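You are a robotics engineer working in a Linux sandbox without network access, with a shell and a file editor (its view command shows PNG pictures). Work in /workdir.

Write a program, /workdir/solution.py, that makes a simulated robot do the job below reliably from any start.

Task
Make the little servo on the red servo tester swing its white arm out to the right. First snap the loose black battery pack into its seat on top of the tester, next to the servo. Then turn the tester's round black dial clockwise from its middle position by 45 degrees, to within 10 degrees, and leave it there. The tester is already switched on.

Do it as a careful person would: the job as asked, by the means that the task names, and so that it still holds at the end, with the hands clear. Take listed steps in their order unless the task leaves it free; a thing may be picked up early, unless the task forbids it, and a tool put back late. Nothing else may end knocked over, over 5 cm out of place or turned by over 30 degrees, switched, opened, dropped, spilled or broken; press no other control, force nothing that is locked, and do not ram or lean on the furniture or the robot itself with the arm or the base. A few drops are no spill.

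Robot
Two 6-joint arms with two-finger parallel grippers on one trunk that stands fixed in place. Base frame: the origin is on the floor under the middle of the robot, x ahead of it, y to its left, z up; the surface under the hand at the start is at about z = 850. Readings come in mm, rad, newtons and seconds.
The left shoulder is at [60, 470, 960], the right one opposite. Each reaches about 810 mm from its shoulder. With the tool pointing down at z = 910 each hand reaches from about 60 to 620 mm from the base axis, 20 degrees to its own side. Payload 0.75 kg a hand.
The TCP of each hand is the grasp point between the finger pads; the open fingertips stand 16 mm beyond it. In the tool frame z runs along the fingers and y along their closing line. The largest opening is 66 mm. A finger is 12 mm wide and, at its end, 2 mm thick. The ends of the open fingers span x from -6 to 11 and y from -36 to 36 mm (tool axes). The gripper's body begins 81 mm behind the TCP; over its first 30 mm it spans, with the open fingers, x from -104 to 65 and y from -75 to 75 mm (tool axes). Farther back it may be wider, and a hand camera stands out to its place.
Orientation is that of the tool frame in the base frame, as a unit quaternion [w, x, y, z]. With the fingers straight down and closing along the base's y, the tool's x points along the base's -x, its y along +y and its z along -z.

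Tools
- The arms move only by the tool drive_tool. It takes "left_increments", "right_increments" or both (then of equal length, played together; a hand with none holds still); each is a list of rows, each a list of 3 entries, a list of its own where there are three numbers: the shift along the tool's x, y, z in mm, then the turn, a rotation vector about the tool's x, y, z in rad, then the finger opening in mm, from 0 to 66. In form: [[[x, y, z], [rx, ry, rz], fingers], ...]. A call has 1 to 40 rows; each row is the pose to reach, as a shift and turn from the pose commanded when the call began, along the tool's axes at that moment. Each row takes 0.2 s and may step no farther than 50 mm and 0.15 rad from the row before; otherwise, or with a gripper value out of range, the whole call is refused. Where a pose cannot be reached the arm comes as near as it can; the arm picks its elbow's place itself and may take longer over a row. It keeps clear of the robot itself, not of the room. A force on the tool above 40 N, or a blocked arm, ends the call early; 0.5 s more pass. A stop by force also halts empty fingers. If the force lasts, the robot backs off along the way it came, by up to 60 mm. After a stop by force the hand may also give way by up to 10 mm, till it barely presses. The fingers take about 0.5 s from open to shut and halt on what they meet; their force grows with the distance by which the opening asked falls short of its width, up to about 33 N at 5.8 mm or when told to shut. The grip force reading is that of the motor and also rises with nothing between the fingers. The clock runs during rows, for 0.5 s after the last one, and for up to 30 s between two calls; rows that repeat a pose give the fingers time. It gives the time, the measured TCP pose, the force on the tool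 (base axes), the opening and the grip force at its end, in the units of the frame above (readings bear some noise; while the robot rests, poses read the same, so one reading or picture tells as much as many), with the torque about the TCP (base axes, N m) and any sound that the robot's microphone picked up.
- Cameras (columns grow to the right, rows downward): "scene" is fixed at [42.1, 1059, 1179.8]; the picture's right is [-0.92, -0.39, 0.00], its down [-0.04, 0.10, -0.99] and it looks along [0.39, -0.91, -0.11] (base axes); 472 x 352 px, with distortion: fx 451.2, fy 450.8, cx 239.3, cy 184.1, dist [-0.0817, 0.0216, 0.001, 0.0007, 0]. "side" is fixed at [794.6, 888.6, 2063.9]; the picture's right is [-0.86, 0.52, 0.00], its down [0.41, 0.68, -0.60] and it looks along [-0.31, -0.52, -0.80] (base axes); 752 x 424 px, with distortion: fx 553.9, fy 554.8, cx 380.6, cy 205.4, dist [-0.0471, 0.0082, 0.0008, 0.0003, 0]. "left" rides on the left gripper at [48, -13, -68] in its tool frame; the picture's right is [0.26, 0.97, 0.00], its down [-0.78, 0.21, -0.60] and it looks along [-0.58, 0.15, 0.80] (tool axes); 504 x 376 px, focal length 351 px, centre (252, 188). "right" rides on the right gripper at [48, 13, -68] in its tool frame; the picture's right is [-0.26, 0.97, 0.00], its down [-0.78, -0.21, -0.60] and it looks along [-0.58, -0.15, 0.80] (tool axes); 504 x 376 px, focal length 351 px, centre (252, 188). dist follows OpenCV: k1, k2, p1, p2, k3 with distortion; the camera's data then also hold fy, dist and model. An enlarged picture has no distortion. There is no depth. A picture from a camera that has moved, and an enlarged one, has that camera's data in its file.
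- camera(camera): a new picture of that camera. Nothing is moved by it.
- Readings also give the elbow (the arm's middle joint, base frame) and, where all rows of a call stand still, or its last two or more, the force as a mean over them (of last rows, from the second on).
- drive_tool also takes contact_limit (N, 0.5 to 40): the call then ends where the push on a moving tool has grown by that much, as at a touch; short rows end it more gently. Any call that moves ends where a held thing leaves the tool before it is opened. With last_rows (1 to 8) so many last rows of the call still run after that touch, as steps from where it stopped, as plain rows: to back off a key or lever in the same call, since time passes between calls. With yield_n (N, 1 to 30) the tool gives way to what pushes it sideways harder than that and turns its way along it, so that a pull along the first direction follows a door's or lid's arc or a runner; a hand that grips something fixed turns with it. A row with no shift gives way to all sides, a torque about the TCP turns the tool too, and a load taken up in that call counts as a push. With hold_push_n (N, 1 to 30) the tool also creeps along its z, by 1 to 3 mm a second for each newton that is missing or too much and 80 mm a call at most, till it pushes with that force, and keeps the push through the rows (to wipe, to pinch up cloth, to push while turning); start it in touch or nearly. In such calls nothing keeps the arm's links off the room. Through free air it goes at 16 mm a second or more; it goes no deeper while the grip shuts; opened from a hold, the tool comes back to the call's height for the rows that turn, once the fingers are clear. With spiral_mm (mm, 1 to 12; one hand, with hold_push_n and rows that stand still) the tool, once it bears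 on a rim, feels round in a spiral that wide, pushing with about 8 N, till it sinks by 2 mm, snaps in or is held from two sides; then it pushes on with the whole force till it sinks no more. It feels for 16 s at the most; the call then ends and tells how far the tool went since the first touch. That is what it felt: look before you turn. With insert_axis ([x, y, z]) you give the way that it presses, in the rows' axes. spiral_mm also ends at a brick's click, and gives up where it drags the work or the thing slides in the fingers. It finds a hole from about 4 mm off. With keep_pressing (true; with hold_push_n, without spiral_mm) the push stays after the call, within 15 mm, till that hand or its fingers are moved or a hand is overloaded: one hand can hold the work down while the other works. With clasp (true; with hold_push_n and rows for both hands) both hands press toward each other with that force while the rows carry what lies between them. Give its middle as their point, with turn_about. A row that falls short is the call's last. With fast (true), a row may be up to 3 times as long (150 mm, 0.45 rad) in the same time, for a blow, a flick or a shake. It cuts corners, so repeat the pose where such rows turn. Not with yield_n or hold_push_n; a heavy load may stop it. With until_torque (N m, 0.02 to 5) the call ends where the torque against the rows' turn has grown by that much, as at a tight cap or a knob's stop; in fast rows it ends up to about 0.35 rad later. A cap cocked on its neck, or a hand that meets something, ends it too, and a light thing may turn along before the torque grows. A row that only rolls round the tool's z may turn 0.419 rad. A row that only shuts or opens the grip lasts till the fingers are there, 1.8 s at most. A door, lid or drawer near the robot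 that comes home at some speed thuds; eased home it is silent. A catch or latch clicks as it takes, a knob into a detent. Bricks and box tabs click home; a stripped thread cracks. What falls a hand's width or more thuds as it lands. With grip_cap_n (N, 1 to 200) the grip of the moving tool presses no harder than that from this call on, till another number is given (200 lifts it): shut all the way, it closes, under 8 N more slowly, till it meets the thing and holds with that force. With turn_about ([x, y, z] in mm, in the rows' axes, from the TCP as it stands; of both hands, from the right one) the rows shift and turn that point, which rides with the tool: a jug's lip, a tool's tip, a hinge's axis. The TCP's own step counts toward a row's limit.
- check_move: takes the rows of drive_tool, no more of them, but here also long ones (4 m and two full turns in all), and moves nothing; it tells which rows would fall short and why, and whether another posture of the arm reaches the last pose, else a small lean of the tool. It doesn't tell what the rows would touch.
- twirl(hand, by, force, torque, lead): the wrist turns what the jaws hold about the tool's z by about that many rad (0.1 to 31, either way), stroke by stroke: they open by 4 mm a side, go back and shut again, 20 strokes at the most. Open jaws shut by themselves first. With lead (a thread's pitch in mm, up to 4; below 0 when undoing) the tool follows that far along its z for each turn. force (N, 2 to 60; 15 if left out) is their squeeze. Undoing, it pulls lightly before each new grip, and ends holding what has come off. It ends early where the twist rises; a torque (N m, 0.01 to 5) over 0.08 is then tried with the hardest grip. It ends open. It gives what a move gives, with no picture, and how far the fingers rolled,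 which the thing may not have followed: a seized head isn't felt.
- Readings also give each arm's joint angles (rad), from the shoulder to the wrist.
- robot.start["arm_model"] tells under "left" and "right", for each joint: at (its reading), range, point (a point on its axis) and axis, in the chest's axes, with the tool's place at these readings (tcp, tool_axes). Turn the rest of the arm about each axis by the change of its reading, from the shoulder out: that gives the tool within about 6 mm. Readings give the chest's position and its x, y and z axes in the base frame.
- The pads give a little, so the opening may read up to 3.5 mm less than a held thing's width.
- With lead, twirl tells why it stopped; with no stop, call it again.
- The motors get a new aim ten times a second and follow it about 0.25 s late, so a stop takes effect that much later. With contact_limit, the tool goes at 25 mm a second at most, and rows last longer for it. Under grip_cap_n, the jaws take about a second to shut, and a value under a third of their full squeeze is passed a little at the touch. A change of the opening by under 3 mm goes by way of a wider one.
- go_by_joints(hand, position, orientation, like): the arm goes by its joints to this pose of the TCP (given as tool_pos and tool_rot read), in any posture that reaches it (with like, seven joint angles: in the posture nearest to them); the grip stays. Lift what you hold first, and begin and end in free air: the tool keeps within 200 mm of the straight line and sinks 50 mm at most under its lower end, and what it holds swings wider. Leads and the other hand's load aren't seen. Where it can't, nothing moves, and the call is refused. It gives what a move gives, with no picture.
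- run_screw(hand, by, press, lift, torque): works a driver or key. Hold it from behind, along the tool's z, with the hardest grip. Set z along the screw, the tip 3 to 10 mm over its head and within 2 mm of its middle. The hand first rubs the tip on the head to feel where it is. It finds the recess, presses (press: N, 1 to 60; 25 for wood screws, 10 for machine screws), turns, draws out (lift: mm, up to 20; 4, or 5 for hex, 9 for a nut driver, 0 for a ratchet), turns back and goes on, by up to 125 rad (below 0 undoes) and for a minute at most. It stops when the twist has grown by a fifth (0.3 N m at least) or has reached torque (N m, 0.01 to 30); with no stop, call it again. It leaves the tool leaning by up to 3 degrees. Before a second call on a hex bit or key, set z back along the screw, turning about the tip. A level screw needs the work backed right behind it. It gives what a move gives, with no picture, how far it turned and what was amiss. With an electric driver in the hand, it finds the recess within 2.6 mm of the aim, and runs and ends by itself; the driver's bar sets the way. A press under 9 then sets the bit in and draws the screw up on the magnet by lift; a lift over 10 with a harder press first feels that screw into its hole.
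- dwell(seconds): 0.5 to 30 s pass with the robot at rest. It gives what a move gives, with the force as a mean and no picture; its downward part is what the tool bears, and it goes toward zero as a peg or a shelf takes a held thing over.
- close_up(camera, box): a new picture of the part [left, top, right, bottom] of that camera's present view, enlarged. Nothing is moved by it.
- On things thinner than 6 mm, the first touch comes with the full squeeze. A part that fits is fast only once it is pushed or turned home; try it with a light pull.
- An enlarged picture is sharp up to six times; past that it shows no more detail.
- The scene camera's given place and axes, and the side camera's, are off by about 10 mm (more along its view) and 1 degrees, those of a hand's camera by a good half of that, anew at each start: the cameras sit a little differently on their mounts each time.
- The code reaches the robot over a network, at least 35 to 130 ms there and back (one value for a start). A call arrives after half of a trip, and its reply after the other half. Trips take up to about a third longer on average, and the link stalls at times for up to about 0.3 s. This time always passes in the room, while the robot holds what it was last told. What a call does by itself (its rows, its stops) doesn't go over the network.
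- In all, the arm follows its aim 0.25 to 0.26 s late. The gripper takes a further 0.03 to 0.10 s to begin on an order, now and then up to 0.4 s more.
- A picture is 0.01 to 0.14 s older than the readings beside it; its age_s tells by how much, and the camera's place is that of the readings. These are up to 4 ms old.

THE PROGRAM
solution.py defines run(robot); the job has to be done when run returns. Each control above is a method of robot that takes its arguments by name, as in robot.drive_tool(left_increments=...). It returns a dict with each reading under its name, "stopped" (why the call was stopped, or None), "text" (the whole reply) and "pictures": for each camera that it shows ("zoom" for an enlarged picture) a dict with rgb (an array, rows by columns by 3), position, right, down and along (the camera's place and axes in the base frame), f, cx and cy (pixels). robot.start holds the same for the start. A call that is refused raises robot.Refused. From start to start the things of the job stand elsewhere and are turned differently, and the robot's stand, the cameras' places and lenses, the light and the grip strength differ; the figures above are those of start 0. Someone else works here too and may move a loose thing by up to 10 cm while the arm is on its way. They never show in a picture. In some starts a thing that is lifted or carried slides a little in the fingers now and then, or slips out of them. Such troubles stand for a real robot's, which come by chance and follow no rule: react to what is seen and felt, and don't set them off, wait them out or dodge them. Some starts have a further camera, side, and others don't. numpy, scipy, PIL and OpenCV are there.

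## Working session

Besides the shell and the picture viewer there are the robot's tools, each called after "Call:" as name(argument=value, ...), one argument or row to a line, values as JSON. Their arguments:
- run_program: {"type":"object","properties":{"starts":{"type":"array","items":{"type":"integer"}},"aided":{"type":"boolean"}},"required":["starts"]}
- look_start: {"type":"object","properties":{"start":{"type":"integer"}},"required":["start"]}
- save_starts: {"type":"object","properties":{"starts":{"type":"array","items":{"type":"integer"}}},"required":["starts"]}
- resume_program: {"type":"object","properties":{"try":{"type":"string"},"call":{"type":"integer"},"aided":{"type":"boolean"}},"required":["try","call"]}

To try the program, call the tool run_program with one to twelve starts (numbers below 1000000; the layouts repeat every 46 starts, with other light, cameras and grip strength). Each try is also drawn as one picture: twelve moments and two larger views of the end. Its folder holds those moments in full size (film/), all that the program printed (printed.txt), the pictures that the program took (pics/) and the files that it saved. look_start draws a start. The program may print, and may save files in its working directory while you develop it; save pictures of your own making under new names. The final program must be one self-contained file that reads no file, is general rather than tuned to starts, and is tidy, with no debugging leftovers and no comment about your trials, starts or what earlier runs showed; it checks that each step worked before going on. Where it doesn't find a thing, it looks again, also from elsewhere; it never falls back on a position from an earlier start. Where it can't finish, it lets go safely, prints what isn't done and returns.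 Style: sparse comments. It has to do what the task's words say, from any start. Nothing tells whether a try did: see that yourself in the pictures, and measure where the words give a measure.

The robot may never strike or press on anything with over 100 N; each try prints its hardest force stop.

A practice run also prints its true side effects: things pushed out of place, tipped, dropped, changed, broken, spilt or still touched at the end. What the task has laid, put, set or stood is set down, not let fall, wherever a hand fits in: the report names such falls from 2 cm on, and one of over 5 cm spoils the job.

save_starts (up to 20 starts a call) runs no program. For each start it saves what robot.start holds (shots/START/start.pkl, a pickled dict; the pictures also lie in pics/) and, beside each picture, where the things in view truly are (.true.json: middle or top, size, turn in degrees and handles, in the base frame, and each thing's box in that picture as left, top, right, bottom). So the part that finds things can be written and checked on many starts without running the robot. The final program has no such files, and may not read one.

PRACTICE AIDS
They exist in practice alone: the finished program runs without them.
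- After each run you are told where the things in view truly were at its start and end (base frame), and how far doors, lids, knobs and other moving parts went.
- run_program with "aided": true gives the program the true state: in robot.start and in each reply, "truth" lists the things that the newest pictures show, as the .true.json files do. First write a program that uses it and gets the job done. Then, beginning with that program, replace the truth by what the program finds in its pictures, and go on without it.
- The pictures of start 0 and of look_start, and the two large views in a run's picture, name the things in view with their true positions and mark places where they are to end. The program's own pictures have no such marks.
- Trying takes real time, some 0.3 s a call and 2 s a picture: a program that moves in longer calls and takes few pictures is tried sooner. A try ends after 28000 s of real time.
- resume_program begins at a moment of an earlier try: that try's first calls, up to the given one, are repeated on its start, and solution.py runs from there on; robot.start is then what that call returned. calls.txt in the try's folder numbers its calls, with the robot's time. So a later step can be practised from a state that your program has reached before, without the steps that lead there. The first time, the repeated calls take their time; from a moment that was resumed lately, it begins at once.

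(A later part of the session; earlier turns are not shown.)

```bash
cd /workdir && cat src/p1_geom.py src/p2_shapes.py src/p4_plan.py
```

```text
"""Snap the battery pack onto the servo tester, then turn the tester's dial 45 degrees clockwise.

Poses are 4x4 matrices in mm. The tester's frame lies in the middle of its top face and the pack's in its
centre, both with the print upright. The readings are off by an amount that changes with the arm's posture,
so each thing is measured anew by the camera of the hand that is about to touch it.
"""
import itertools
import re
from contextlib import suppress
from functools import lru_cache, partial

import cv2
import numpy as np
from numpy import cos, degrees, inf, pi, radians, sin
from numpy.linalg import inv, norm
from scipy.spatial.transform import Rotation


class Trouble(Exception):
    pass


class OutOfReach(Trouble):
    pass


class NoPlan(Trouble):
    pass


# ---------------------------------------------------------------- geometry

def rotation(axis, angle):
    T = np.tile(np.eye(4), np.shape(angle) + (1, 1))
    i, j = (axis + 1) % 3, (axis + 2) % 3
    T[..., i, i] = T[..., j, j] = cos(angle)
    T[..., j, i], T[..., i, j] = sin(angle), -sin(angle)
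    return T


rx, ry, rz = (partial(rotation, axis) for axis in range(3))


def shift(x=0, y=0, z=0):
    p = np.stack(np.broadcast_arrays(x, y, z), -1)
    T = np.tile(np.eye(4), p.shape[:-1] + (1, 1))
    T[..., :3, 3] = p
    return T


def pose(R, p):
    T = shift(*p)
    T[:3, :3] = R
    return T


def apply(T, X):
    """Points X in the frame that T is given in; many poses give a set of points each."""
    offset = T[..., None, :3, 3] if T.ndim > 2 and np.ndim(X) > 1 else T[..., :3, 3]
    return np.asarray(X, float) @ np.swapaxes(T[..., :3, :3], -1, -2) + offset


def rotvec(T):
    return Rotation.from_matrix(T[:3, :3]).as_rotvec()


def moved(T, x):
    return T @ pose(Rotation.from_rotvec(x[:3]).as_matrix(), x[3:])


def between(A, B, shares):
    D = inv(A) @ B
    return np.array([moved(A, np.r_[rotvec(D), D[:3, 3]] * t) for t in shares])


def apart(A, B):
    return norm(A[:3, 3] - B[:3, 3]), norm(rotvec(inv(A) @ B))


def yaw(T):
    return np.arctan2(T[1, 0] - T[0, 1], T[0, 0] + T[1, 1])


def tilt(T):
    return np.arccos(np.clip(T[2, 2], -1, 1))


def levelling(T, pivot, height):
    """The turn about pivot and the lift that bring T level and to the given height."""
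    axis = np.cross(T[:3, 2], [0, 0, 1])
    C = moved(shift(*pivot), np.r_[axis / np.sinc(tilt(T) / pi), 0, 0, 0]) @ shift(*-pivot)
    return shift(z=height - (C @ T)[2, 3]) @ C


def wrap(a):
    return (a + pi) % (2 * pi) - pi


def product(*ranges):
    return [a.ravel() for a in np.meshgrid(*ranges, indexing="ij")]


def grid(x0, x1, y0, y1, step, z=0.):
    return np.stack(np.meshgrid(np.arange(x0, x1 + 1e-6, step), np.arange(y0, y1 + 1e-6, step), [z]), -1)[:, :, 0]


def lattice(boxes, step):
    """Points that fill the boxes (x0, x1, y0, y1, z0, z1)."""
    return np.vstack([np.transpose(product(*[np.linspace(a, b, int((b - a) / step) + 2) for a, b in box]))
                      for box in np.reshape(boxes, (-1, 3, 2))])


def distance(X, T, boxes):
    """From the points X to the nearest box of a thing at T; negative inside."""
    X = apply(inv(T), X)
    gaps = [np.maximum(box[:, 0] - X, X - box[:, 1]) for box in np.reshape(boxes, (-1, 3, 2))]
    return np.min([norm(np.maximum(g, 0), axis=-1) + np.minimum(g.max(-1), 0) for g in gaps], 0)


# ---------------------------------------------------------------- kinematics

SIDE = {"left": -1, "right": 1}
SHOULDER = {"left": np.array([60, 470, 960.]), "right": np.array([60, -470, 960.])}
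UPPER, UPPER_BEND, FORE, TOOL = np.hypot(59.55, 300), np.arctan2(59.55, 300), 300., 200.
REACH = 602.
LOW = np.array([-3., -1.7, .3, -2.6, .2, -3.035])
HIGH = np.array([3., 1.19, 3., 2.6, 2.15, 3.035])


def forward(hand, q):
    s, q = SIDE[hand], np.moveaxis(q, -1, 0)
    elbow = shift(*SHOULDER[hand]) @ rz(s * q[0]) @ ry(q[1] + UPPER_BEND) @ shift(z=UPPER)
    wrist = elbow @ ry(q[2] - UPPER_BEND - pi / 2) @ shift(FORE)
    return wrist @ rx(s * q[3]) @ ry(q[4]) @ rx(s * q[5]) @ ry(pi / 2) @ shift(z=TOOL)


def wrist_offset(hand, T):
    return apply(T, [0, 0, -TOOL]) - SHOULDER[hand]


def joints(hand, T):
    x, y, z = np.moveaxis(wrist_offset(hand, T), -1, 0)
    c = np.clip((x * x + y * y + z * z - UPPER ** 2 - FORE ** 2) / (2 * UPPER * FORE), -1, 1)
    bend, waist, s = np.arccos(c), np.arctan2(y, x), SIDE[hand]
    upper = np.arctan2(np.hypot(x, y), z) - np.arctan2(FORE * sin(bend), UPPER + FORE * c)
    M = ry(pi / 2 - upper - bend) @ rz(-waist) @ T @ ry(-pi / 2)
    return np.stack([s * waist, upper - UPPER_BEND, bend + UPPER_BEND, s * np.arctan2(M[..., 1, 0], -M[..., 2, 0]),
                     np.arccos(np.clip(M[..., 0, 0], -1, 1)), s * np.arctan2(M[..., 0, 1], M[..., 0, 2])], -1)


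def spare_reach(hand, T):
    return REACH - norm(wrist_offset(hand, T), axis=-1)


def reachable(hand, T):
    """Apart from the narrow gap in the last joint's range."""
    q = joints(hand, T)
    return (spare_reach(hand, T) > 0) & ((q > LOW) & (q < HIGH))[..., :5].all(-1)


def leaning(heading, lean):
    """Tool whose fingers lean from straight down toward heading, on the side that its camera is on."""
    return rz(heading) @ ry(-lean) @ rx(pi)


# ---------------------------------------------------------------- shapes

TABLE, TESTER_TOP = 850., 880.
PACK_BOX = (-22, 22, -24, 24, -15, 15)
FLAT_BOX, STANDING_BOX = (-23, 23, -23, 23, -15, 15), (-15, 15, -23, 23, -23, 23)
SEATED = shift(38, 26, 15)
DIAL_AT, DIAL_TOP, HORN_AT = np.array([-38., -24, 0]), 18., np.array([-28., 26, 42])
CASE = [(-68, 68, -55, 55, -30, 0)]
SERVO = [(-58, -18, 16, 36, 0, 37), (-65, -11, 16, 36, 23, 29)]
# The horn is given room to spare, since only the servo may move it.
HORN, SWUNG_HORN = [(-36, -20, 22, 54, 38, 45), (-32, -24, 18, 57, 38, 45)], [(-24, -2, 27, 56, 38, 45)]
DIAL = [(-50, -26, -36, -12, 0, 18)]
SWITCH, BUTTON, SEAT = [(-3, 15, -42, -14, 0, 8)], [(34, 50, -36, -20, 0, 7)], [(14, 62, 0, 52, 0, 1)]
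TESTER_BOXES = CASE + SERVO + HORN + DIAL + SWITCH + BUTTON

OPEN = 66.
CAMERA_AT = {"left": np.array([47.6, -12.7, -68.1]), "right": np.array([47.6, 12.7, -68.1])}
CAMERA_ALONG = {"left": np.array([-.577, .153, .802]), "right": np.array([-.577, -.153, .802])}
FINGER_LEVELS = np.array([16, 10, 3, -5, -14, -24, -35, -47, -60, -75])
FINGER_SECTIONS = np.transpose([np.interp(-FINGER_LEVELS, [-16, 47, 60], size)
                                for size in ([-2, -27, -24], [9, 28, 24], [2.5, 27, 32])] + [FINGER_LEVELS])
GRIPPER_BODY = [(-28, 28, -75, 75, -110, -75), (-35, 30, -35, 35, -220, -110), (44, 63, -24, 24, -95, -70),
                (-104, -92, -28, 28, -100, -83), (-114, -75, -28, 28, -135, -103), (-75, -35, -28, 28, -135, -105)]


def finger_boxes(width):
    return [(x0, x1, *sorted((s * width / 2, s * (width / 2 + thick))), z0, z1)
            for (x0, x1, thick, z0), z1 in zip(FINGER_SECTIONS[1:], FINGER_LEVELS) for s in (-1, 1)]


@lru_cache
def gripper_points(width):
    fingers = [(x, s * (width / 2 + y), z) for x0, x1, thick, z in FINGER_SECTIONS
               for x in np.linspace(x0, x1, 3) for y in (0, thick) for s in (-1, 1)]
    return np.vstack([fingers, lattice(GRIPPER_BODY[:2], 38), lattice(GRIPPER_BODY[2:], 28)])


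# ---------------------------------------------------------------- planning

PADS = shift(-3, 0, -8)
LOOK_FROM = 50.
PACK_OPENING, DIAL_OPENING = 60., 38.
SHALLOW, HEADINGS, LEANS = product([0, 1], np.arange(4) * pi / 2, radians(np.arange(-18, 43, 6)))
GRASPS = shift(z=8 * SHALLOW) @ leaning(HEADINGS, LEANS) @ PADS
TIPPED = rz(HEADINGS) @ ry(pi / 2) @ rz(-HEADINGS) @ GRASPS
DIAL_STEP = radians(5)
DIAL_GRIPS = shift(*DIAL_AT[:2], 18.5) @ leaning(*product(np.arange(72) * DIAL_STEP, radians(range(-18, 49, 6)))) @ PADS
# The tester is slid by its servo or by the seated pack: x and z of the grip, its heading, the opening.
HANDLES = np.array([(-51, 29, 0, 50), (-38, 29, -90, OPEN), (-38, 29, 90, OPEN),
                    *[(38, 15, heading, PACK_OPENING) for heading in (0, 90, 180, 270)]])
HANDLE, ASKEW, HANDLE_LEAN = product(range(len(HANDLES)), radians(np.arange(-30, 31, 7.5)), radians(range(12, 55, 6)))
# Unless the servo is gripped lengthwise, the closing fingers turn the tester square to them.
SLIDE_GRIPS, SLIDE_HOLDS = (shift(HANDLES[HANDLE, 0], 26, HANDLES[HANDLE, 1])
                            @ leaning(radians(HANDLES[HANDLE, 2]) + askew, HANDLE_LEAN) @ PADS
                            for askew in (ASKEW, ASKEW * np.isin(HANDLE, (1, 2))))
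SLIDE_OPENINGS, BY_PACK = HANDLES[HANDLE, 3], HANDLE > 2
VIEW_TOOLS = leaning(*product(radians(np.arange(0, 360, 15)), radians(np.arange(-12, 73, 6))))
SPOTS = grid(340, 540, -400, 320, 40, TABLE).reshape(-1, 3)


def lean_of(T):
    return np.arcsin(np.clip(T[..., 2, 0], -1, 1))


def backed(T, far):
    """The tool drawn back along its fingers, but more upward where these lean far; its camera stays on the spot."""
    lean = lean_of(T)
    aside = np.maximum(lean - np.clip(lean, -radians(20), radians(20)), .3 if far > LOOK_FROM else -1)
    return T @ shift(far * sin(aside), 0, -far * cos(aside))


def pulled_in(hand, T, spare=12):
    """The pose, moved toward the shoulder as far as is needed to reach it with so much to spare."""
    offset = wrist_offset(hand, T)
    return shift(*offset * min((REACH - spare) / norm(offset) - 1, 0)) @ T


def clearance(T, things, points):
    """Of points on the tool from the table and the (pose, boxes) things, less an allowance for unknown tilt."""
    X = apply(T, points)
    gap = np.min([X[..., 2] - TABLE] + [distance(X, at, boxes) for at, boxes in things], 0)
    return (gap - .05 * np.maximum(norm(points, axis=1) - 30, 0)).min(-1)


def room_cost(T, things, width):
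    room = np.minimum(*(clearance(U, things, gripper_points(width)) for U in (T, backed(T, 20))))
    return np.where(room > 2, np.maximum(4.5 - room, 0) / 2, inf)


def arm_cost(hand, T, margin):
    """How awkward it is to come up to each of the tool poses; infinite where it can't be done."""
    cost = np.full(T.shape[:-2], inf)
    near = spare_reach(hand, T) > margin
    T = T[near]
    steps = np.stack([T, shift(z=15) @ T, backed(T, LOOK_FROM)])
    q, spare = joints(hand, steps), spare_reach(hand, steps).min(0)
    roll, bend = abs(q[0, :, 5]), q[..., 4].min(0)
    ok = reachable(hand, steps).all(0) & (spare > margin) & (bend > .3 + .005 * margin) & (roll < 3.2 - .01 * margin)
    cost[near] = np.where(ok, np.maximum(30 - spare, 0) / 12 + 3 * np.maximum(roll - 2.7, 0)
                          + 3 * np.maximum(.7 - bend, 0) + 1.5 * abs(lean_of(T) - radians(22)), inf)
    return cost


def both_hands(cost, *arguments):
    return np.stack([cost(hand, *arguments) for hand in SIDE])


def cheapest(costs):
    """Hand and further indices of the least of costs[hand, ...], or None."""
    h, *rest = np.unravel_index(costs.argmin(), costs.shape)
    return (list(SIDE)[h], *rest) if costs.min() < inf else None


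def grasp_room(pack, things):
    return room_cost(pack @ GRASPS, things, PACK_OPENING) + 4 * SHALLOW


def grasps_like(k, costs):
    """Costs that prefer the k-th of GRASPS and rule out those from another side."""
    return np.where((HEADINGS == HEADINGS[k]) & (costs < inf), 10 * abs(LEANS - LEANS[k]) + 4 * SHALLOW, inf)


LEVEL = shift(z=TESTER_TOP)
SEAT_ROOM = grasp_room(LEVEL @ SEATED, [(LEVEL, TESTER_BOXES)])
DIAL_ROOM = room_cost(LEVEL @ DIAL_GRIPS, [(LEVEL, CASE + SERVO + HORN + SWUNG_HORN + SWITCH + BUTTON),
                                           (LEVEL @ SEATED, [PACK_BOX])], DIAL_OPENING)


def seat_costs(hand, tester, margin):
    return SEAT_ROOM + arm_cost(hand, tester @ SEATED @ GRASPS, margin)


def stroke_costs(hand, tester, angle, margin):
    """For each number of steps toward turning the dial by angle, and each of DIAL_GRIPS to begin with."""
    T = tester @ DIAL_GRIPS
    roll = joints(hand, T)[:, 5].reshape(72, -1)
    worst = cost = np.where(abs(roll) < HIGH[5], (DIAL_ROOM + arm_cost(hand, T, margin)).reshape(72, -1), inf)
    steps, costs = int(np.ceil(abs(angle) / DIAL_STEP - .01)), []
    for k in range(1, steps + 1):
        roll_then, cost_then = (np.roll(a, -k * int(np.sign(angle)), 0) for a in (roll, cost))
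        worst = np.where(abs(roll_then - roll) < pi, np.maximum(worst, cost_then), inf)
        costs.append(worst.ravel() + 2 * (steps / k - 1) + (k < steps))
    return np.array(costs)


def seat_in_reach(tester, margin):
    return both_hands(seat_costs, tester, margin).min() < 4


def dial_in_reach(tester, margin):
    return both_hands(stroke_costs, tester, radians(15), margin)[:, -1].min() < 4


def displacement(move):
    """Above 1 where the tester would count as out of place."""
    return np.maximum(norm(move[..., :2, 3], axis=-1) / 41, abs(np.arctan2(move[..., 1, 0], move[..., 0, 0])) / radians(25))


def nearer_places(tester, home, seated, margin):
    """Places for the tester at which what is left to do is within reach, the least changed first."""
    x, y, turn = product(np.arange(-130, 31, 10), np.arange(-100, 101, 10), radians(np.arange(-49, 50, 7)))
    places = shift(x, y) @ home @ rz(turn)
    change = displacement(inv(home) @ places) + displacement(inv(tester) @ places) / 2
    places = places[np.argsort(change + np.hypot(x, y) / 300 + abs(turn) / 3)]
    usable = SEATED @ GRASPS[(SEAT_ROOM < 4) & (LEANS > .4)]
    for some in np.array_split(places, 30):
        near = seated | (both_hands(arm_cost, some[:, None] @ usable, margin).min((0, 2)) < 3)
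        near &= np.min([norm(apply(some, DIAL_AT) - at, axis=1) for at in SHOULDER.values()], 0) < 730
        yield from (T for T in some[near] if (seated or seat_in_reach(T, margin)) and dial_in_reach(T, margin))


def ways_back(tester, home):
    """Places between the two, the nearest to home first."""
    far, turn = product(*[np.linspace(0, 1, 7)] * 2)
    places = shift(*np.outer((tester - home)[:3, 3], far)) @ home @ rz(turn * yaw(inv(home) @ tester))
    left = displacement(inv(home) @ places)
    return places[np.argsort(left + (far + turn) / 20)][:np.sum(left < .9 * left.max())]


def handle_costs(tester, things, seated):
    cost = np.where(BY_PACK, 1. if seated else inf, 0)
    for width in set(SLIDE_OPENINGS):
        cost[SLIDE_OPENINGS == width] += room_cost(tester @ SLIDE_GRIPS[SLIDE_OPENINGS == width], things, width)
    return cost


def slide_costs(hand, tester, move, margin):
    """For each of SLIDE_GRIPS, of sliding the tester by move."""
    start, way = tester @ SLIDE_GRIPS, between(tester, tester @ move, (.4, .7, 1))[:, None] @ SLIDE_HOLDS
    beyond = np.maximum(abs(np.unwrap(joints(hand, np.array([start, *way]))[..., 5], axis=0)[-1]) - HIGH[5], 0)
    cost = arm_cost(hand, start, margin) + arm_cost(hand, way[-1], 0) / 2 + 5 * abs(ASKEW) + 10 * beyond
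    return np.where((beyond < .2) & reachable(hand, way).all(0), cost, inf)


def in_the_way(obstacles, tester, goal):
    least = np.minimum(distance(obstacles, tester, CASE) - 3, 10)
    return np.any([distance(obstacles, T, CASE) < least for T in between(tester, goal, np.linspace(.2, 1, 5))], 0)


def plan_set_down(spots, height, near, picks, holds, wishes, things, margin):
    """Hand, index of the hold and a place for the pack from which it can be picked again as wished."""
    k, turn = product(np.arange(len(spots)), radians(np.arange(0, 360, 15)))
    places = shift(spots[k, 0], spots[k, 1], TABLE + height) @ rz(turn)

    def costs_at(at, offered, grasps, exact):
        out = np.full((2, len(at), len(grasps)), inf)
        for h, hand in enumerate(SIDE):
            ks = np.flatnonzero(offered[h] < inf)
            T = at[:, None] @ grasps[ks]
            cost = arm_cost(hand, T, margin) + offered[h, ks]
            if exact:
                cost[cost < inf] += room_cost(T[cost < inf], things, PACK_OPENING)
            out[h][:, ks] = cost
        return out

    def totals(at, exact):
        onward = 0 if wishes is None else costs_at(at, wishes, GRASPS, exact).min((0, 2))
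        return costs_at(at, picks, holds, exact) + (onward + norm(at[:, :2, 3] - near[:2, 3], axis=1) / 200)[:, None]

    rough = totals(places, False).min((0, 2))
    order = np.argsort(rough)[:np.sum(rough < inf)]
    for first in range(0, len(order), 12):
        at = places[order[first:first + 12]]
        if best := cheapest(totals(at, True)):
            return best[0], best[2], at[best[1]]
    return None


def view_poses(hand, target, far):
    return shift(*target) @ VIEW_TOOLS @ shift(*-(CAMERA_AT[hand] + far * CAMERA_ALONG[hand]))


def view_costs(hand, target, direction, far):
    """Of each of view_poses, for looking along direction."""
    T = view_poses(hand, target, far)
    q = joints(hand, T)
    askew = np.arccos(np.clip(T[:, :3, :3] @ CAMERA_ALONG[hand] @ direction, -1, 1))
    ok = reachable(hand, T) & (spare_reach(hand, T) > 10) & (abs(q[:, 5]) < 2.95) & (q[:, 4] > .35)
    ok &= (askew < radians(45)) & (T[:, 2, 3] > TABLE + 135) & (T[:, 0, 3] > 250)
    return np.where(ok, 6 * askew, inf)
```

```bash
cd /workdir && cat src/p5_arm.py dbg.py
```

```text
# ---------------------------------------------------------------- the arms

PARKED = {hand: shift(300, -450 * side, 1150) @ leaning(pi, 0) for hand, side in SIDE.items()}
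STIFFNESS = np.array([130, 170, 150, 37, 37, 9]) * 1000.
USUAL_LAG = np.array([[.003, .054, .015, .005, .005, .004], [-.003, .007, -.001, -.003, -.001, -.004]])
LEVERS = np.array([600, 600, 450, 300, 300, 250])
LIFTS = (0, 15, 30, 45, 60, 75, 90, 110, 140, 190)
DETOURS = [shift(-160 * cos(a), 160 * sin(a)) for a in radians(range(-100, 101, 25))]


class Link:
    """Calls the robot's controls and listens for the pack snapping in or popping out."""

    def __init__(self, robot):
        self.robot, self.snapped = robot, False

    def call(self, control, **arguments):
        try:
            reply = getattr(self.robot, control)(**arguments)
        except self.robot.Refused as refusal:
            raise Trouble(refusal) from None
        for sound in re.findall("snap|pop", str(reply.get("heard"))):
            self.snapped = sound == "snap"
        return reply


class Arm:
    """One arm. Friction and weight leave each joint off its aim by a lag that depends on the way it last moved."""

    def __init__(self, link, hand):
        self.link, self.hand = link, hand
        self.lag = USUAL_LAG.copy()
        self.camera_at, self.finger_images = CAMERA_AT[hand], []
        self.opening, self.held = OPEN, None
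        self.read(link.robot.start)
        self.first_view = self.view_of(link.robot.start, [])
        self.aim_anew()

    def read(self, reply):
        h = self.hand
        self.tool = pose(Rotation.from_quat(np.roll(reply[h + "_tool_rot"], -1)).as_matrix(), reply[h + "_tool_pos"])
        self.q, self.width, self.squeeze = joints(h, self.tool), reply[h + "_width"], reply[h + "_grasp_force"]

    def aim_anew(self):
        """Aims the arm at where it stands; the robot's own aim is unknown at first and after an overload."""
        self.aim = self.command(self.q, 0)
        with suppress(Trouble):
            self.read(self.link.call(
                "go_by_joints", hand=self.hand, position=self.aim[:3, 3].tolist(), like=np.insert(self.q, 2, 0).tolist(),
                orientation=np.roll(Rotation.from_matrix(self.aim[:3, :3]).as_quat(), 1).tolist()))

    def load(self, q):
        reach = norm(wrist_offset(self.hand, forward(self.hand, q))[..., :2], axis=-1, keepdims=True)
        return np.where([0, 1, 1, 0, 0, 0], reach / 550, 1)

    def command(self, q, way):
        lag = np.where(way > 0, self.lag[1], np.where(way < 0, self.lag[0], self.lag.mean(0)))
        return forward(self.hand, np.clip(q - lag * self.load(q), LOW, HIGH + .012))

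    def angles(self, poses, roll, slack=4):
        """Joint angles along the poses, the last joint going on from roll as far as it can."""
        q = joints(self.hand, np.array(poses))
        q[:, 5] = np.unwrap(np.r_[roll, q[:, 5]])[1:]
        q = np.clip(q, LOW, HIGH)
        if norm((forward(self.hand, q) - poses)[:, :3, 3], axis=1).max() > slack:
            raise OutOfReach(f"a pose is out of the {self.hand} arm's reach")
        return q

    def drive(self, aims, **options):
        """Commands the poses in turn; tells why it was stopped, if it was."""
        path = [self.aim]
        for aim in aims:
            far, turn = apart(path[-1], aim)
            n = int(max(far / 48, turn / .14)) + 1
            path += list(between(path[-1], aim, np.arange(1, n + 1) / n))
        for k in range(1, len(path), 40):
            rows = [[D[:3, 3].tolist(), rotvec(D).tolist(), self.opening] for D in inv(self.aim) @ path[k:k + 40]]
            reply = self.link.call("drive_tool", **{self.hand + "_increments": rows}, **options)
            self.aim = path[k:k + 40][-1]
            self.read(reply)
            if stopped := reply.get("stopped"):
                self.aim_anew()
            if self.held is not None and (self.squeeze < 8 or self.width < 24):
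                self.held = None
                raise Trouble("the pack slipped out of the fingers")
            if stopped:
                return stopped
        return None

    def play(self, qs, free=True):
        """Moves through the joint angles; in free air the lags are learnt from where it ends."""
        for again in (True, True, False):
            if self.held is not None and self.link.snapped:
                return
            qs = np.vstack([self.q, qs])
            if stopped := self.drive(self.command(qs[1:], np.diff(qs, axis=0))):
                # On a stretched arm the joints' friction alone may read as 40 N.
                stretched = "force" in stopped and spare_reach(self.hand, self.tool) < 60
                if not (stretched and free and again):
                    raise (OutOfReach if stretched else Trouble)(stopped)
                qs = qs[1 + norm((qs[1:] - self.q) * LEVERS, axis=1).argmin():]
            elif free and apart(self.tool, forward(self.hand, qs[-1]))[0] > 18:
                dbg("  SHORT", (self.tool - forward(self.hand, qs[-1]))[:3, 3].round(1), (1000 * (self.q - qs[-1])).round())
                self.aim_anew()
                if not again:
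                    raise Trouble(f"the {self.hand} arm fell short")
                qs = np.linspace(self.q, qs[-1], 7)[1:]
            else:
                break
        if free:
            dbg("      miss", (self.tool - forward(self.hand, qs[-1]))[:3, 3].round(1), (1000 * (self.q - qs[-1])).round())
            late, last = qs[-1] - qs[-5:][0], qs[-1] - qs[-2]
            for j in np.flatnonzero((abs(late) > .006) & (late * last > 0)):
                self.lag[int(late[j] > 0), j] += .4 * (self.q[j] - qs[-1, j])
            self.lag = np.clip(self.lag, USUAL_LAG - .02, USUAL_LAG + .02)

    def line(self, goal, free=True):
        far, turn = apart(self.tool, goal)
        n = int(max(far, 150 * turn) / 7) + 3
        shares = np.r_[.04, 1 - (1 - np.arange(1, n + 1) / n) ** 1.6]
        self.play(self.angles(between(self.tool, goal, shares), self.q[5]), free)

    def travel(self, goal, things, room, then=None):
        """Goes by the lowest way that leaves room; the wrist arrives ready to go on to the pose then."""
        points = gripper_points(round(self.width))
        if self.held is not None:
            points = np.vstack([points, apply(self.held, lattice([(-24, 24, -24, 24, -15, 15)], 12))])
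        ends = np.array([self.tool, pulled_in(self.hand, goal)])
        last = self.angles(ends[1:], joints(self.hand, goal if then is None else then)[5], 25)[0]
        detours = [] if self.held is None else sorted(DETOURS @ ends[1], key=lambda T: apart(T, ends[0])[0])
        for lift, via in [(lift, via) for lift in LIFTS for via in [ends[1]] + detours * (lift > 40)]:
            tops = [pulled_in(self.hand, shift(z=max(ends[:, 2, 3].min() + lift - T[2, 3], 0)) @ T)
                    for T in (ends[0], via, ends[1])]
            corners = [self.q, *self.angles(tops[:1], self.q[5], inf), *self.angles(tops[1:], last[5], inf), last]
            qs = [self.q]
            for a, b in zip(corners, corners[1:]):
                qs += list(np.linspace(a, b, int(np.ceil(norm((b - a) * LEVERS) / 32 - .01)) + 1)[1:])
            path = forward(self.hand, np.array(qs))
            gaps = clearance(path, things, points)
            gone = np.r_[0, np.cumsum(norm(np.diff(qs, axis=0) * LEVERS, axis=1))]
            if (gaps > np.minimum(room, np.minimum(gaps[0] + gone / 8, gaps[-1] + (gone[-1] - gone) / 8)) - 2).all():
                before = qs[max(len(qs) - 2, 0)]
                return self.play(qs[1:-1] + [before + (last - before) * share for share in (.5, .8, .95, 1)])
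        raise Trouble(f"no free way for the {self.hand} arm")

    def park(self, things):
        self.travel(PARKED[self.hand], things, 45)
        self.aim_anew()

    def press(self, depth, force):
        """Sinks by the shoulder alone, aims each joint so that the hand pushes straight down, and eases off."""
        rise = (forward(self.hand, self.q + 1e-5 * np.eye(6)) - forward(self.hand, self.q))[:, 2, 3] / 1e-5
        shoulder = np.eye(6)[1]
        q = self.q - shoulder * max(depth, 0) / rise[1]
        forces = force * np.array([0, 0, .2, .4, .6, .8, 1, 1, 1, 1, .5, 0])
        self.drive([*self.command(q - forces[:, None] * rise / STIFFNESS, shoulder), self.command(q, 0)])

    def grip(self, opening, force=200):
        self.opening = float(opening)
        if self.drive([self.aim] * 2, grip_cap_n=force):
            self.drive([self.aim] * 2)

    def release(self, opening):
        """Stops pushing, opens and draws back."""
        self.held = None
        self.drive([self.command(self.q, 0)])
        self.grip(opening)
        self.line(pulled_in(self.hand, shift(z=12) @ backed(self.tool, LOOK_FROM)))
        if opening < OPEN:
            self.grip(OPEN)

    def view_of(self, reply, blockers):
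        picture = reply["pictures"][self.hand]
        view = View(picture, camera_pose(picture, apply(self.tool, CAMERA_AT[self.hand])),
                    [(self.tool, finger_boxes(self.width)), *blockers])
        if self.width > OPEN - 1 and len(self.finger_images) < 3:
            self.finger_images.append(blur(np.log(view.rgb.sum(2) + 20), 1))
            self.camera_at = CAMERA_AT[self.hand] - fingers_offset(view, self.tool, np.mean(self.finger_images, 0))
        view.at[:3, 3] = apply(self.tool, self.camera_at)
        return view

    def look(self, blockers=()):
        return self.view_of(self.link.call("camera", camera=self.hand), blockers)

    def close_up(self, view, T, box):
        """An enlarged view of the box of a thing at T."""
        uv = np.clip(view.project(lattice([box], 999), T), 0, view.size)
        size = view.size * np.clip(((uv.max(0) - uv.min(0) + 12) / view.size).max(), 1 / 6, 1)
        corner = np.clip((uv.max(0) + uv.min(0) - size) / 2, 0, view.size - size)
        reply = self.link.call("close_up", camera=self.hand, box=[int(v) for v in np.r_[corner, corner + size]])
        return View(reply["pictures"]["zoom"], view.at, view.blockers)

import pickle as _pk, re as _re
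np.set_printoptions(suppress=True, linewidth=170, precision=2, legacy='1.25')
_LOG = []
_OUT = []
_NOW = [0]
def dbg(*a):
    _OUT.append(f'{len(_LOG)-1:3d} {_NOW[0]:5.1f} ' + ' '.join(str(x) for x in a))
def show(T):
    return f"{T[:3,3].round(1)} r{degrees(rotvec(T)).round(1)}"
class Spy:
    def __init__(s, robot):
        s.r = robot; s.start = robot.start; s.Refused = robot.Refused; _LOG.append(('start', {}, robot.start))
    def __getattr__(s, name):
        def call(**k):
            r = getattr(s.r, name)(**k)
            _LOG.append((name, k, r if name in ('camera', 'close_up') else {a: b for a, b in r.items() if a != 'pictures'}))
            _NOW[0] = r.get('time_s', _NOW[0])
            extra = [l for l in r['text'].split('\n') if not _re.match(r'(left|right)[_ ]|chest|time_s|taken|stops so far|[\d.]+ times', l)]
            if extra: dbg('  #', name, extra)
            return r
        return call
def dump():
    _pk.dump(_LOG, open('log.pkl', 'wb')); open('dbg.txt', 'w').write('\n'.join(_OUT) + '\n')
```

Call:
run_program(
  starts=[93,104,126,96,112,127],
)

```text
start 93: the program ran to its end; ended at 235 s after 115 calls; force stops 0; side effects: none; picture: runs/025_start93/film.png
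truly, at the start (base frame, mm): servo tester middle [704.0, 179.0, 884.0], turned -43.0 degrees; servo angle dial middle [660.0, 187.0, 889.0], turned to -0.0 degrees (shut -90.0, open 90.0); battery pack middle [500.0, 50.0, 865.0], turned -90.0 degrees; jumper wire middle [556.0, 328.0, 852.0], turned 50.0 degrees; practice board middle [620.0, 390.0, 858.0], turned -86.0 degrees; jumper wire middle [578.0, 452.0, 852.0], turned -55.0 degrees; servo horn middle [706.0, 223.0, 921.0], turned to -0.0 degrees (shut -92.0, open 92.0); servo tester switch middle [689.0, 154.0, 882.0], turned to 12.0 degrees (shut -12.0, open 12.0); flux brush middle [588.0, 525.0, 866.0], turned -32.0 degrees; three-way terminal block middle [678.0, 415.0, 857.0], turned -62.0 degrees
truly, at the end (base frame, mm): servo tester middle [700.0, 176.0, 884.0], turned -43.0 degrees; servo angle dial middle [656.0, 185.0, 889.0], turned to 42.1 degrees (shut -90.0, open 90.0); alcohol dispenser dish middle [600.0, 600.0, 950.0], slid to -0.0 (shut 0.0, open 7.0); jumper wire middle [578.0, 452.0, 852.0], turned -55.0 degrees; flux brush middle [588.0, 525.0, 866.0], turned -32.0 degrees; jumper wire middle [556.0, 328.0, 852.0], turned 50.0 degrees; alcohol dispenser middle [600.0, 600.0, 894.0], turned -90.0 degrees; practice board middle [620.0, 390.0, 858.0], turned -86.0 degrees
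truly, parts that move: servo angle dial turns from -90 (shut) to 90 (open) degrees: -0 at the start, -1.1 to 42.1 on the way, 42.1 at the end; servo horn turns from -92 (shut) to 92 (open) degrees: -0 at the start, -0.5 to 41.5 on the way, 41.5 at the end; servo tester switch turns from -12 (shut) to 12 (open) degrees: 12 at the start, 12 to 12 on the way, 12 at the end; alcohol dispenser dish slides from 0 (shut) to 7 (open) mm: -0 at the start, -0 to -0 on the way, -0 at the end; sweep button slides from 0 (shut) to 3 (open) mm: -0 at the start, -0 to -0 on the way, -0 at the end; temperature dial turns from -120 (shut) to 120 (open) degrees: -60 at the start, -60 to -60 on the way, -60 at the end; bottom-row far-left drawer slides from 0 (shut) to 118 (open) mm: 0 at the start, 0 to 0 on the way, 0 at the end; second-lowest-row far-left drawer slides from 0 (shut) to 118 (open) mm: 0 at the start, 0 to 0 on the way, 0 at the end
Done.

start 104: the program ran to its end; ended at 297 s after 152 calls; force stops 7, the hardest at 40 N; side effects: none; picture: runs/025_start104/film.png
truly, at the start (base frame, mm): servo tester middle [633.0, -85.0, 884.0], turned 40.0 degrees; servo angle dial middle [619.0, -128.0, 889.0], turned to -0.0 degrees (shut -90.0, open 90.0); battery pack middle [450.0, -250.0, 865.0], turned -90.0 degrees; jumper wire middle [506.0, 28.0, 852.0], turned 50.0 degrees; jumper wire middle [528.0, 152.0, 852.0], turned -55.0 degrees; servo horn middle [590.0, -77.0, 921.0], turned to -0.0 degrees (shut -92.0, open 92.0); practice board middle [570.0, 90.0, 858.0], turned -86.0 degrees; flux brush middle [538.0, 225.0, 866.0], turned -32.0 degrees; jumper wire middle [569.0, 179.0, 852.0], turned -15.0 degrees; alcohol dispenser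 dish middle [550.0, 300.0, 950.0], slid to -0.0 (shut 0.0, open 7.0); servo tester switch middle [656.0, -102.0, 882.0], turned to 12.0 degrees (shut -12.0, open 12.0); alcohol dispenser middle [550.0, 300.0, 894.0], turned -90.0 degrees; three-way terminal block middle [628.0, 115.0, 857.0], turned -62.0 degrees; sweep button middle [683.0, -79.0, 883.0], slid to -0.0 (shut 0.0, open 3.0)
truly, at the end (base frame, mm): servo tester middle [625.0, -74.0, 884.0], turned 44.0 degrees; servo angle dial middle [614.0, -117.0, 889.0], turned to 45.5 degrees (shut -90.0, open 90.0); alcohol dispenser dish middle [550.0, 300.0, 950.0], slid to -0.0 (shut 0.0, open 7.0); vise crank middle [540.0, 533.0, 886.0], turned to 0.0 degrees (shut 0.0, open 3960.0); printed block middle [555.0, 422.0, 863.0], turned -66.0 degrees; alcohol dispenser middle [550.0, 300.0, 894.0], turned -90.0 degrees; scrap cup middle [550.0, 670.0, 880.0], turned -90.0 degrees; vise jaw middle [630.0, 535.0, 885.0], slid to 0.0 (shut 0.0, open 44.0); flux brush middle [538.0, 225.0, 866.0], turned -32.0 degrees
truly, parts that move: servo angle dial turns from -90 (shut) to 90 (open) degrees: -0 at the start, -0 to 46.3 on the way, 45.5 at the end; servo horn turns from -92 (shut) to 92 (open) degrees: -0 at the start, -0 to 46.1 on the way, 45.7 at the end; alcohol dispenser dish slides from 0 (shut) to 7 (open) mm: -0 at the start, -0 to -0 on the way, -0 at the end; servo tester switch turns from -12 (shut) to 12 (open) degrees: 12 at the start, 12 to 12 on the way, 12 at the end; sweep button slides from 0 (shut) to 3 (open) mm: -0 at the start, -0 to -0 on the way, -0 at the end; vise crank turns from 0 (shut) to 3960 (open) degrees: 0 at the start, 0 to 0 on the way, 0 at the end; vise jaw slides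 from 0 (shut) to 44 (open) mm: 0 at the start, 0 to 0 on the way, 0 at the end; fifth-lowest-row far-left drawer slides from 0 (shut) to 118 (open) mm: 0 at the start, 0 to 0 on the way, 0 at the end
Done.

start 126: the program ran to its end; ended at 200 s after 89 calls; force stops 1, the hardest at 40 N; side effects: none; picture: runs/025_start126/film.png
truly, at the start (base frame, mm): servo tester middle [611.0, -17.0, 884.0], turned -37.0 degrees; servo angle dial middle [566.0, -13.0, 889.0], turned to -0.0 degrees (shut -90.0, open 90.0); battery pack middle [500.0, -200.0, 865.0], turned -90.0 degrees; servo tester switch middle [599.0, -43.0, 882.0], turned to 12.0 degrees (shut -12.0, open 12.0); sweep button middle [627.0, -65.0, 883.0], slid to -0.0 (shut 0.0, open 3.0); servo horn middle [609.0, 27.0, 921.0], turned to -0.0 degrees (shut -92.0, open 92.0); jumper wire middle [556.0, 78.0, 852.0], turned 50.0 degrees; jumper wire middle [579.0, 201.0, 852.0], turned -55.0 degrees; practice board middle [620.0, 140.0, 858.0], turned -86.0 degrees; flux brush middle [588.0, 275.0, 866.0], turned -32.0 degrees; alcohol dispenser dish middle [600.0, 350.0, 950.0], slid to -0.0 (shut 0.0, open 7.0); jumper wire middle [619.0, 229.0, 852.0], turned -15.0 degrees
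truly, at the end (base frame, mm): servo tester middle [575.0, -15.0, 884.0], turned -59.0 degrees; servo angle dial middle [535.0, 5.0, 889.0], turned to 48.6 degrees (shut -90.0, open 90.0); alcohol dispenser dish middle [600.0, 350.0, 950.0], slid to -0.0 (shut 0.0, open 7.0); alcohol dispenser middle [600.0, 350.0, 894.0], turned -90.0 degrees; flux brush middle [588.0, 275.0, 866.0], turned -32.0 degrees
truly, parts that move: servo angle dial turns from -90 (shut) to 90 (open) degrees: -0 at the start, -0 to 48.6 on the way, 48.6 at the end; servo tester switch turns from -12 (shut) to 12 (open) degrees: 12 at the start, 12 to 12 on the way, 12 at the end; sweep button slides from 0 (shut) to 3 (open) mm: -0 at the start, -0 to -0 on the way, -0 at the end; servo horn turns from -92 (shut) to 92 (open) degrees: -0 at the start, -0 to 48.6 on the way, 48.6 at the end; alcohol dispenser dish slides from 0 (shut) to 7 (open) mm: -0 at the start, -0 to -0 on the way, -0 at the end; vise crank turns from 0 (shut) to 3960 (open) degrees: 0 at the start, 0 to 0 on the way, 0 at the end
Done.

start 96: the program ran to its end; ended at 327 s after 141 calls; force stops 0; side effects: none; picture: runs/025_start96/film.png
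truly, at the start (base frame, mm): servo tester middle [683.0, 114.0, 884.0], turned -84.0 degrees; servo angle dial middle [655.0, 149.0, 889.0], turned to -0.0 degrees (shut -90.0, open 90.0); jumper wire middle [506.0, 178.0, 852.0], turned 50.0 degrees; battery pack middle [450.0, -100.0, 865.0], turned -90.0 degrees; practice board middle [570.0, 240.0, 858.0], turned -86.0 degrees; jumper wire middle [529.0, 301.0, 852.0], turned -55.0 degrees; flux brush middle [538.0, 375.0, 866.0], turned -32.0 degrees; jumper wire middle [569.0, 329.0, 852.0], turned -15.0 degrees; servo tester switch middle [656.0, 105.0, 882.0], turned to 12.0 degrees (shut -12.0, open 12.0); three-way terminal block middle [628.0, 265.0, 857.0], turned -62.0 degrees; alcohol dispenser dish middle [550.0, 450.0, 950.0], slid to -0.0 (shut 0.0, open 7.0); sweep button middle [660.0, 69.0, 883.0], slid to -0.0 (shut 0.0, open 3.0); alcohol dispenser middle [550.0, 450.0, 894.0], turned -90.0 degrees; servo horn middle [713.0, 145.0, 921.0], turned to -0.0 degrees (shut -92.0, open 92.0)
truly, at the end (base frame, mm): servo tester middle [652.0, 111.0, 884.0], turned -95.0 degrees; servo angle dial middle [631.0, 151.0, 889.0], turned to 48.9 degrees (shut -90.0, open 90.0); alcohol dispenser dish middle [550.0, 450.0, 950.0], slid to -0.0 (shut 0.0, open 7.0); alcohol dispenser middle [550.0, 450.0, 894.0], turned -90.0 degrees; flux brush middle [538.0, 375.0, 866.0], turned -32.0 degrees; jumper wire middle [529.0, 301.0, 852.0], turned -55.0 degrees; jumper wire middle [569.0, 329.0, 852.0], turned -15.0 degrees; practice board middle [570.0, 240.0, 858.0], turned -86.0 degrees
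truly, parts that move: servo angle dial turns from -90 (shut) to 90 (open) degrees: -0 at the start, -0 to 49 on the way, 48.9 at the end; servo tester switch turns from -12 (shut) to 12 (open) degrees: 12 at the start, 12 to 12 on the way, 12 at the end; alcohol dispenser dish slides from 0 (shut) to 7 (open) mm: -0 at the start, -0 to -0 on the way, -0 at the end; sweep button slides from 0 (shut) to 3 (open) mm: -0 at the start, -0 to -0 on the way, -0 at the end; servo horn turns from -92 (shut) to 92 (open) degrees: -0 at the start, -0 to 48.8 on the way, 48.8 at the end; relays drawer slides from 0 (shut) to 118 (open) mm: 0 at the start, 0 to 0 on the way, 0 at the end; fifth-lowest-row far-left drawer slides from 0 (shut) to 118 (open) mm: 0 at the start, 0 to 0 on the way, 0 at the end; terminals drawer slides from 0 (shut) to 118 (open) mm: 0 at the start, 0 to 0 on the way, 0 at the end
Done.

start 112: the program ran to its end; ended at 330 s after 155 calls; force stops 0; side effects: none; picture: runs/025_start112/film.png
truly, at the start (base frame, mm): servo tester middle [616.0, -81.0, 884.0], turned 135.0 degrees; servo angle dial middle [660.0, -91.0, 889.0], turned to -0.0 degrees (shut -90.0, open 90.0); battery pack middle [450.0, -150.0, 865.0], turned -90.0 degrees; jumper wire middle [506.0, 128.0, 852.0], turned 50.0 degrees; practice board middle [570.0, 190.0, 858.0], turned -86.0 degrees; jumper wire middle [528.0, 252.0, 852.0], turned -55.0 degrees; servo horn middle [612.0, -125.0, 921.0], turned to -0.0 degrees (shut -92.0, open 92.0); sweep button middle [606.0, -31.0, 883.0], slid to -0.0 (shut 0.0, open 3.0); flux brush middle [538.0, 325.0, 866.0], turned -32.0 degrees; jumper wire middle [569.0, 279.0, 852.0], turned -15.0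 degrees; servo tester switch middle [632.0, -57.0, 882.0], turned to 12.0 degrees (shut -12.0, open 12.0); three-way terminal block middle [628.0, 215.0, 857.0], turned -62.0 degrees; alcohol dispenser dish middle [550.0, 400.0, 950.0], slid to -0.0 (shut 0.0, open 7.0); alcohol dispenser middle [550.0, 400.0, 894.0], turned -90.0 degrees
truly, at the end (base frame, mm): servo tester middle [616.0, -85.0, 884.0], turned 136.0 degrees; servo angle dial middle [660.0, -94.0, 889.0], turned to 45.5 degrees (shut -90.0, open 90.0); alcohol dispenser dish middle [550.0, 400.0, 950.0], slid to -0.0 (shut 0.0, open 7.0); alcohol dispenser middle [550.0, 400.0, 894.0], turned -90.0 degrees; printed block middle [555.0, 522.0, 863.0], turned -66.0 degrees; flux brush middle [538.0, 325.0, 866.0], turned -32.0 degrees; vise crank middle [540.0, 633.0, 886.0], turned to 0.0 degrees (shut 0.0, open 3960.0); jumper wire middle [528.0, 252.0, 852.0], turned -55.0 degrees; jumper wire middle [569.0, 279.0, 852.0], turned -15.0 degrees
truly, parts that move: servo angle dial turns from -90 (shut) to 90 (open) degrees: -0 at the start, -0 to 45.8 on the way, 45.5 at the end; servo horn turns from -92 (shut) to 92 (open) degrees: -0 at the start, -0 to 45.4 on the way, 45.4 at the end; sweep button slides from 0 (shut) to 3 (open) mm: -0 at the start, -0 to -0 on the way, -0 at the end; servo tester switch turns from -12 (shut) to 12 (open) degrees: 12 at the start, 12 to 12 on the way, 12 at the end; alcohol dispenser dish slides from 0 (shut) to 7 (open) mm: -0 at the start, -0 to -0 on the way, -0 at the end; vise crank turns from 0 (shut) to 3960 (open) degrees: 0 at the start, 0 to 0 on the way, 0 at the end
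Done.

start 127: the program ran to its end; ended at 301 s after 149 calls; force stops 0; side effects: none; picture: runs/025_start127/film.png
truly, at the start (base frame, mm): servo tester middle [644.0, 176.0, 884.0], turned 90.0 degrees; servo angle dial middle [668.0, 138.0, 889.0], turned to -0.0 degrees (shut -90.0, open 90.0); battery pack middle [450.0, 0.0, 865.0], turned -90.0 degrees; jumper wire middle [506.0, 278.0, 852.0], turned 50.0 degrees; servo horn middle [610.0, 148.0, 921.0], turned to -0.0 degrees (shut -92.0, open 92.0); practice board middle [570.0, 340.0, 858.0], turned -86.0 degrees; jumper wire middle [529.0, 401.0, 852.0], turned -55.0 degrees; flux brush middle [538.0, 475.0, 866.0], turned -32.0 degrees; jumper wire middle [569.0, 429.0, 852.0], turned -15.0 degrees; sweep button middle [672.0, 218.0, 883.0], slid to -0.0 (shut 0.0, open 3.0); servo tester switch middle [672.0, 182.0, 882.0], turned to 12.0 degrees (shut -12.0, open 12.0); three-way terminal block middle [628.0, 365.0, 857.0], turned -62.0 degrees
truly, at the end (base frame, mm): servo tester middle [635.0, 170.0, 884.0], turned 90.0 degrees; servo angle dial middle [659.0, 132.0, 889.0], turned to 45.9 degrees (shut -90.0, open 90.0); alcohol dispenser dish middle [550.0, 550.0, 950.0], slid to -0.0 (shut 0.0, open 7.0); flux brush middle [538.0, 475.0, 866.0], turned -32.0 degrees; alcohol dispenser middle [550.0, 550.0, 894.0], turned -90.0 degrees; jumper wire middle [529.0, 401.0, 852.0], turned -55.0 degrees; jumper wire middle [506.0, 278.0, 852.0], turned 50.0 degrees; jumper wire middle [569.0, 429.0, 852.0], turned -15.0 degrees; practice board middle [570.0, 340.0, 858.0], turned -86.0 degrees; three-way terminal block middle [628.0, 365.0, 857.0], turned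 -62.0 degrees
truly, parts that move: servo angle dial turns from -90 (shut) to 90 (open) degrees: -0 at the start, -1 to 45.9 on the way, 45.9 at the end; servo horn turns from -92 (shut) to 92 (open) degrees: -0 at the start, -0.5 to 45.7 on the way, 45.7 at the end; sweep button slides from 0 (shut) to 3 (open) mm: -0 at the start, -0 to -0 on the way, -0 at the end; servo tester switch turns from -12 (shut) to 12 (open) degrees: 12 at the start, 12 to 12 on the way, 12 at the end; alcohol dispenser dish slides from 0 (shut) to 7 (open) mm: -0 at the start, -0 to -0 on the way, -0 at the end; soldering station switch turns from -12 (shut) to 12 (open) degrees: -12 at the start, -12 to -12 on the way, -12 at the end
Done.
```

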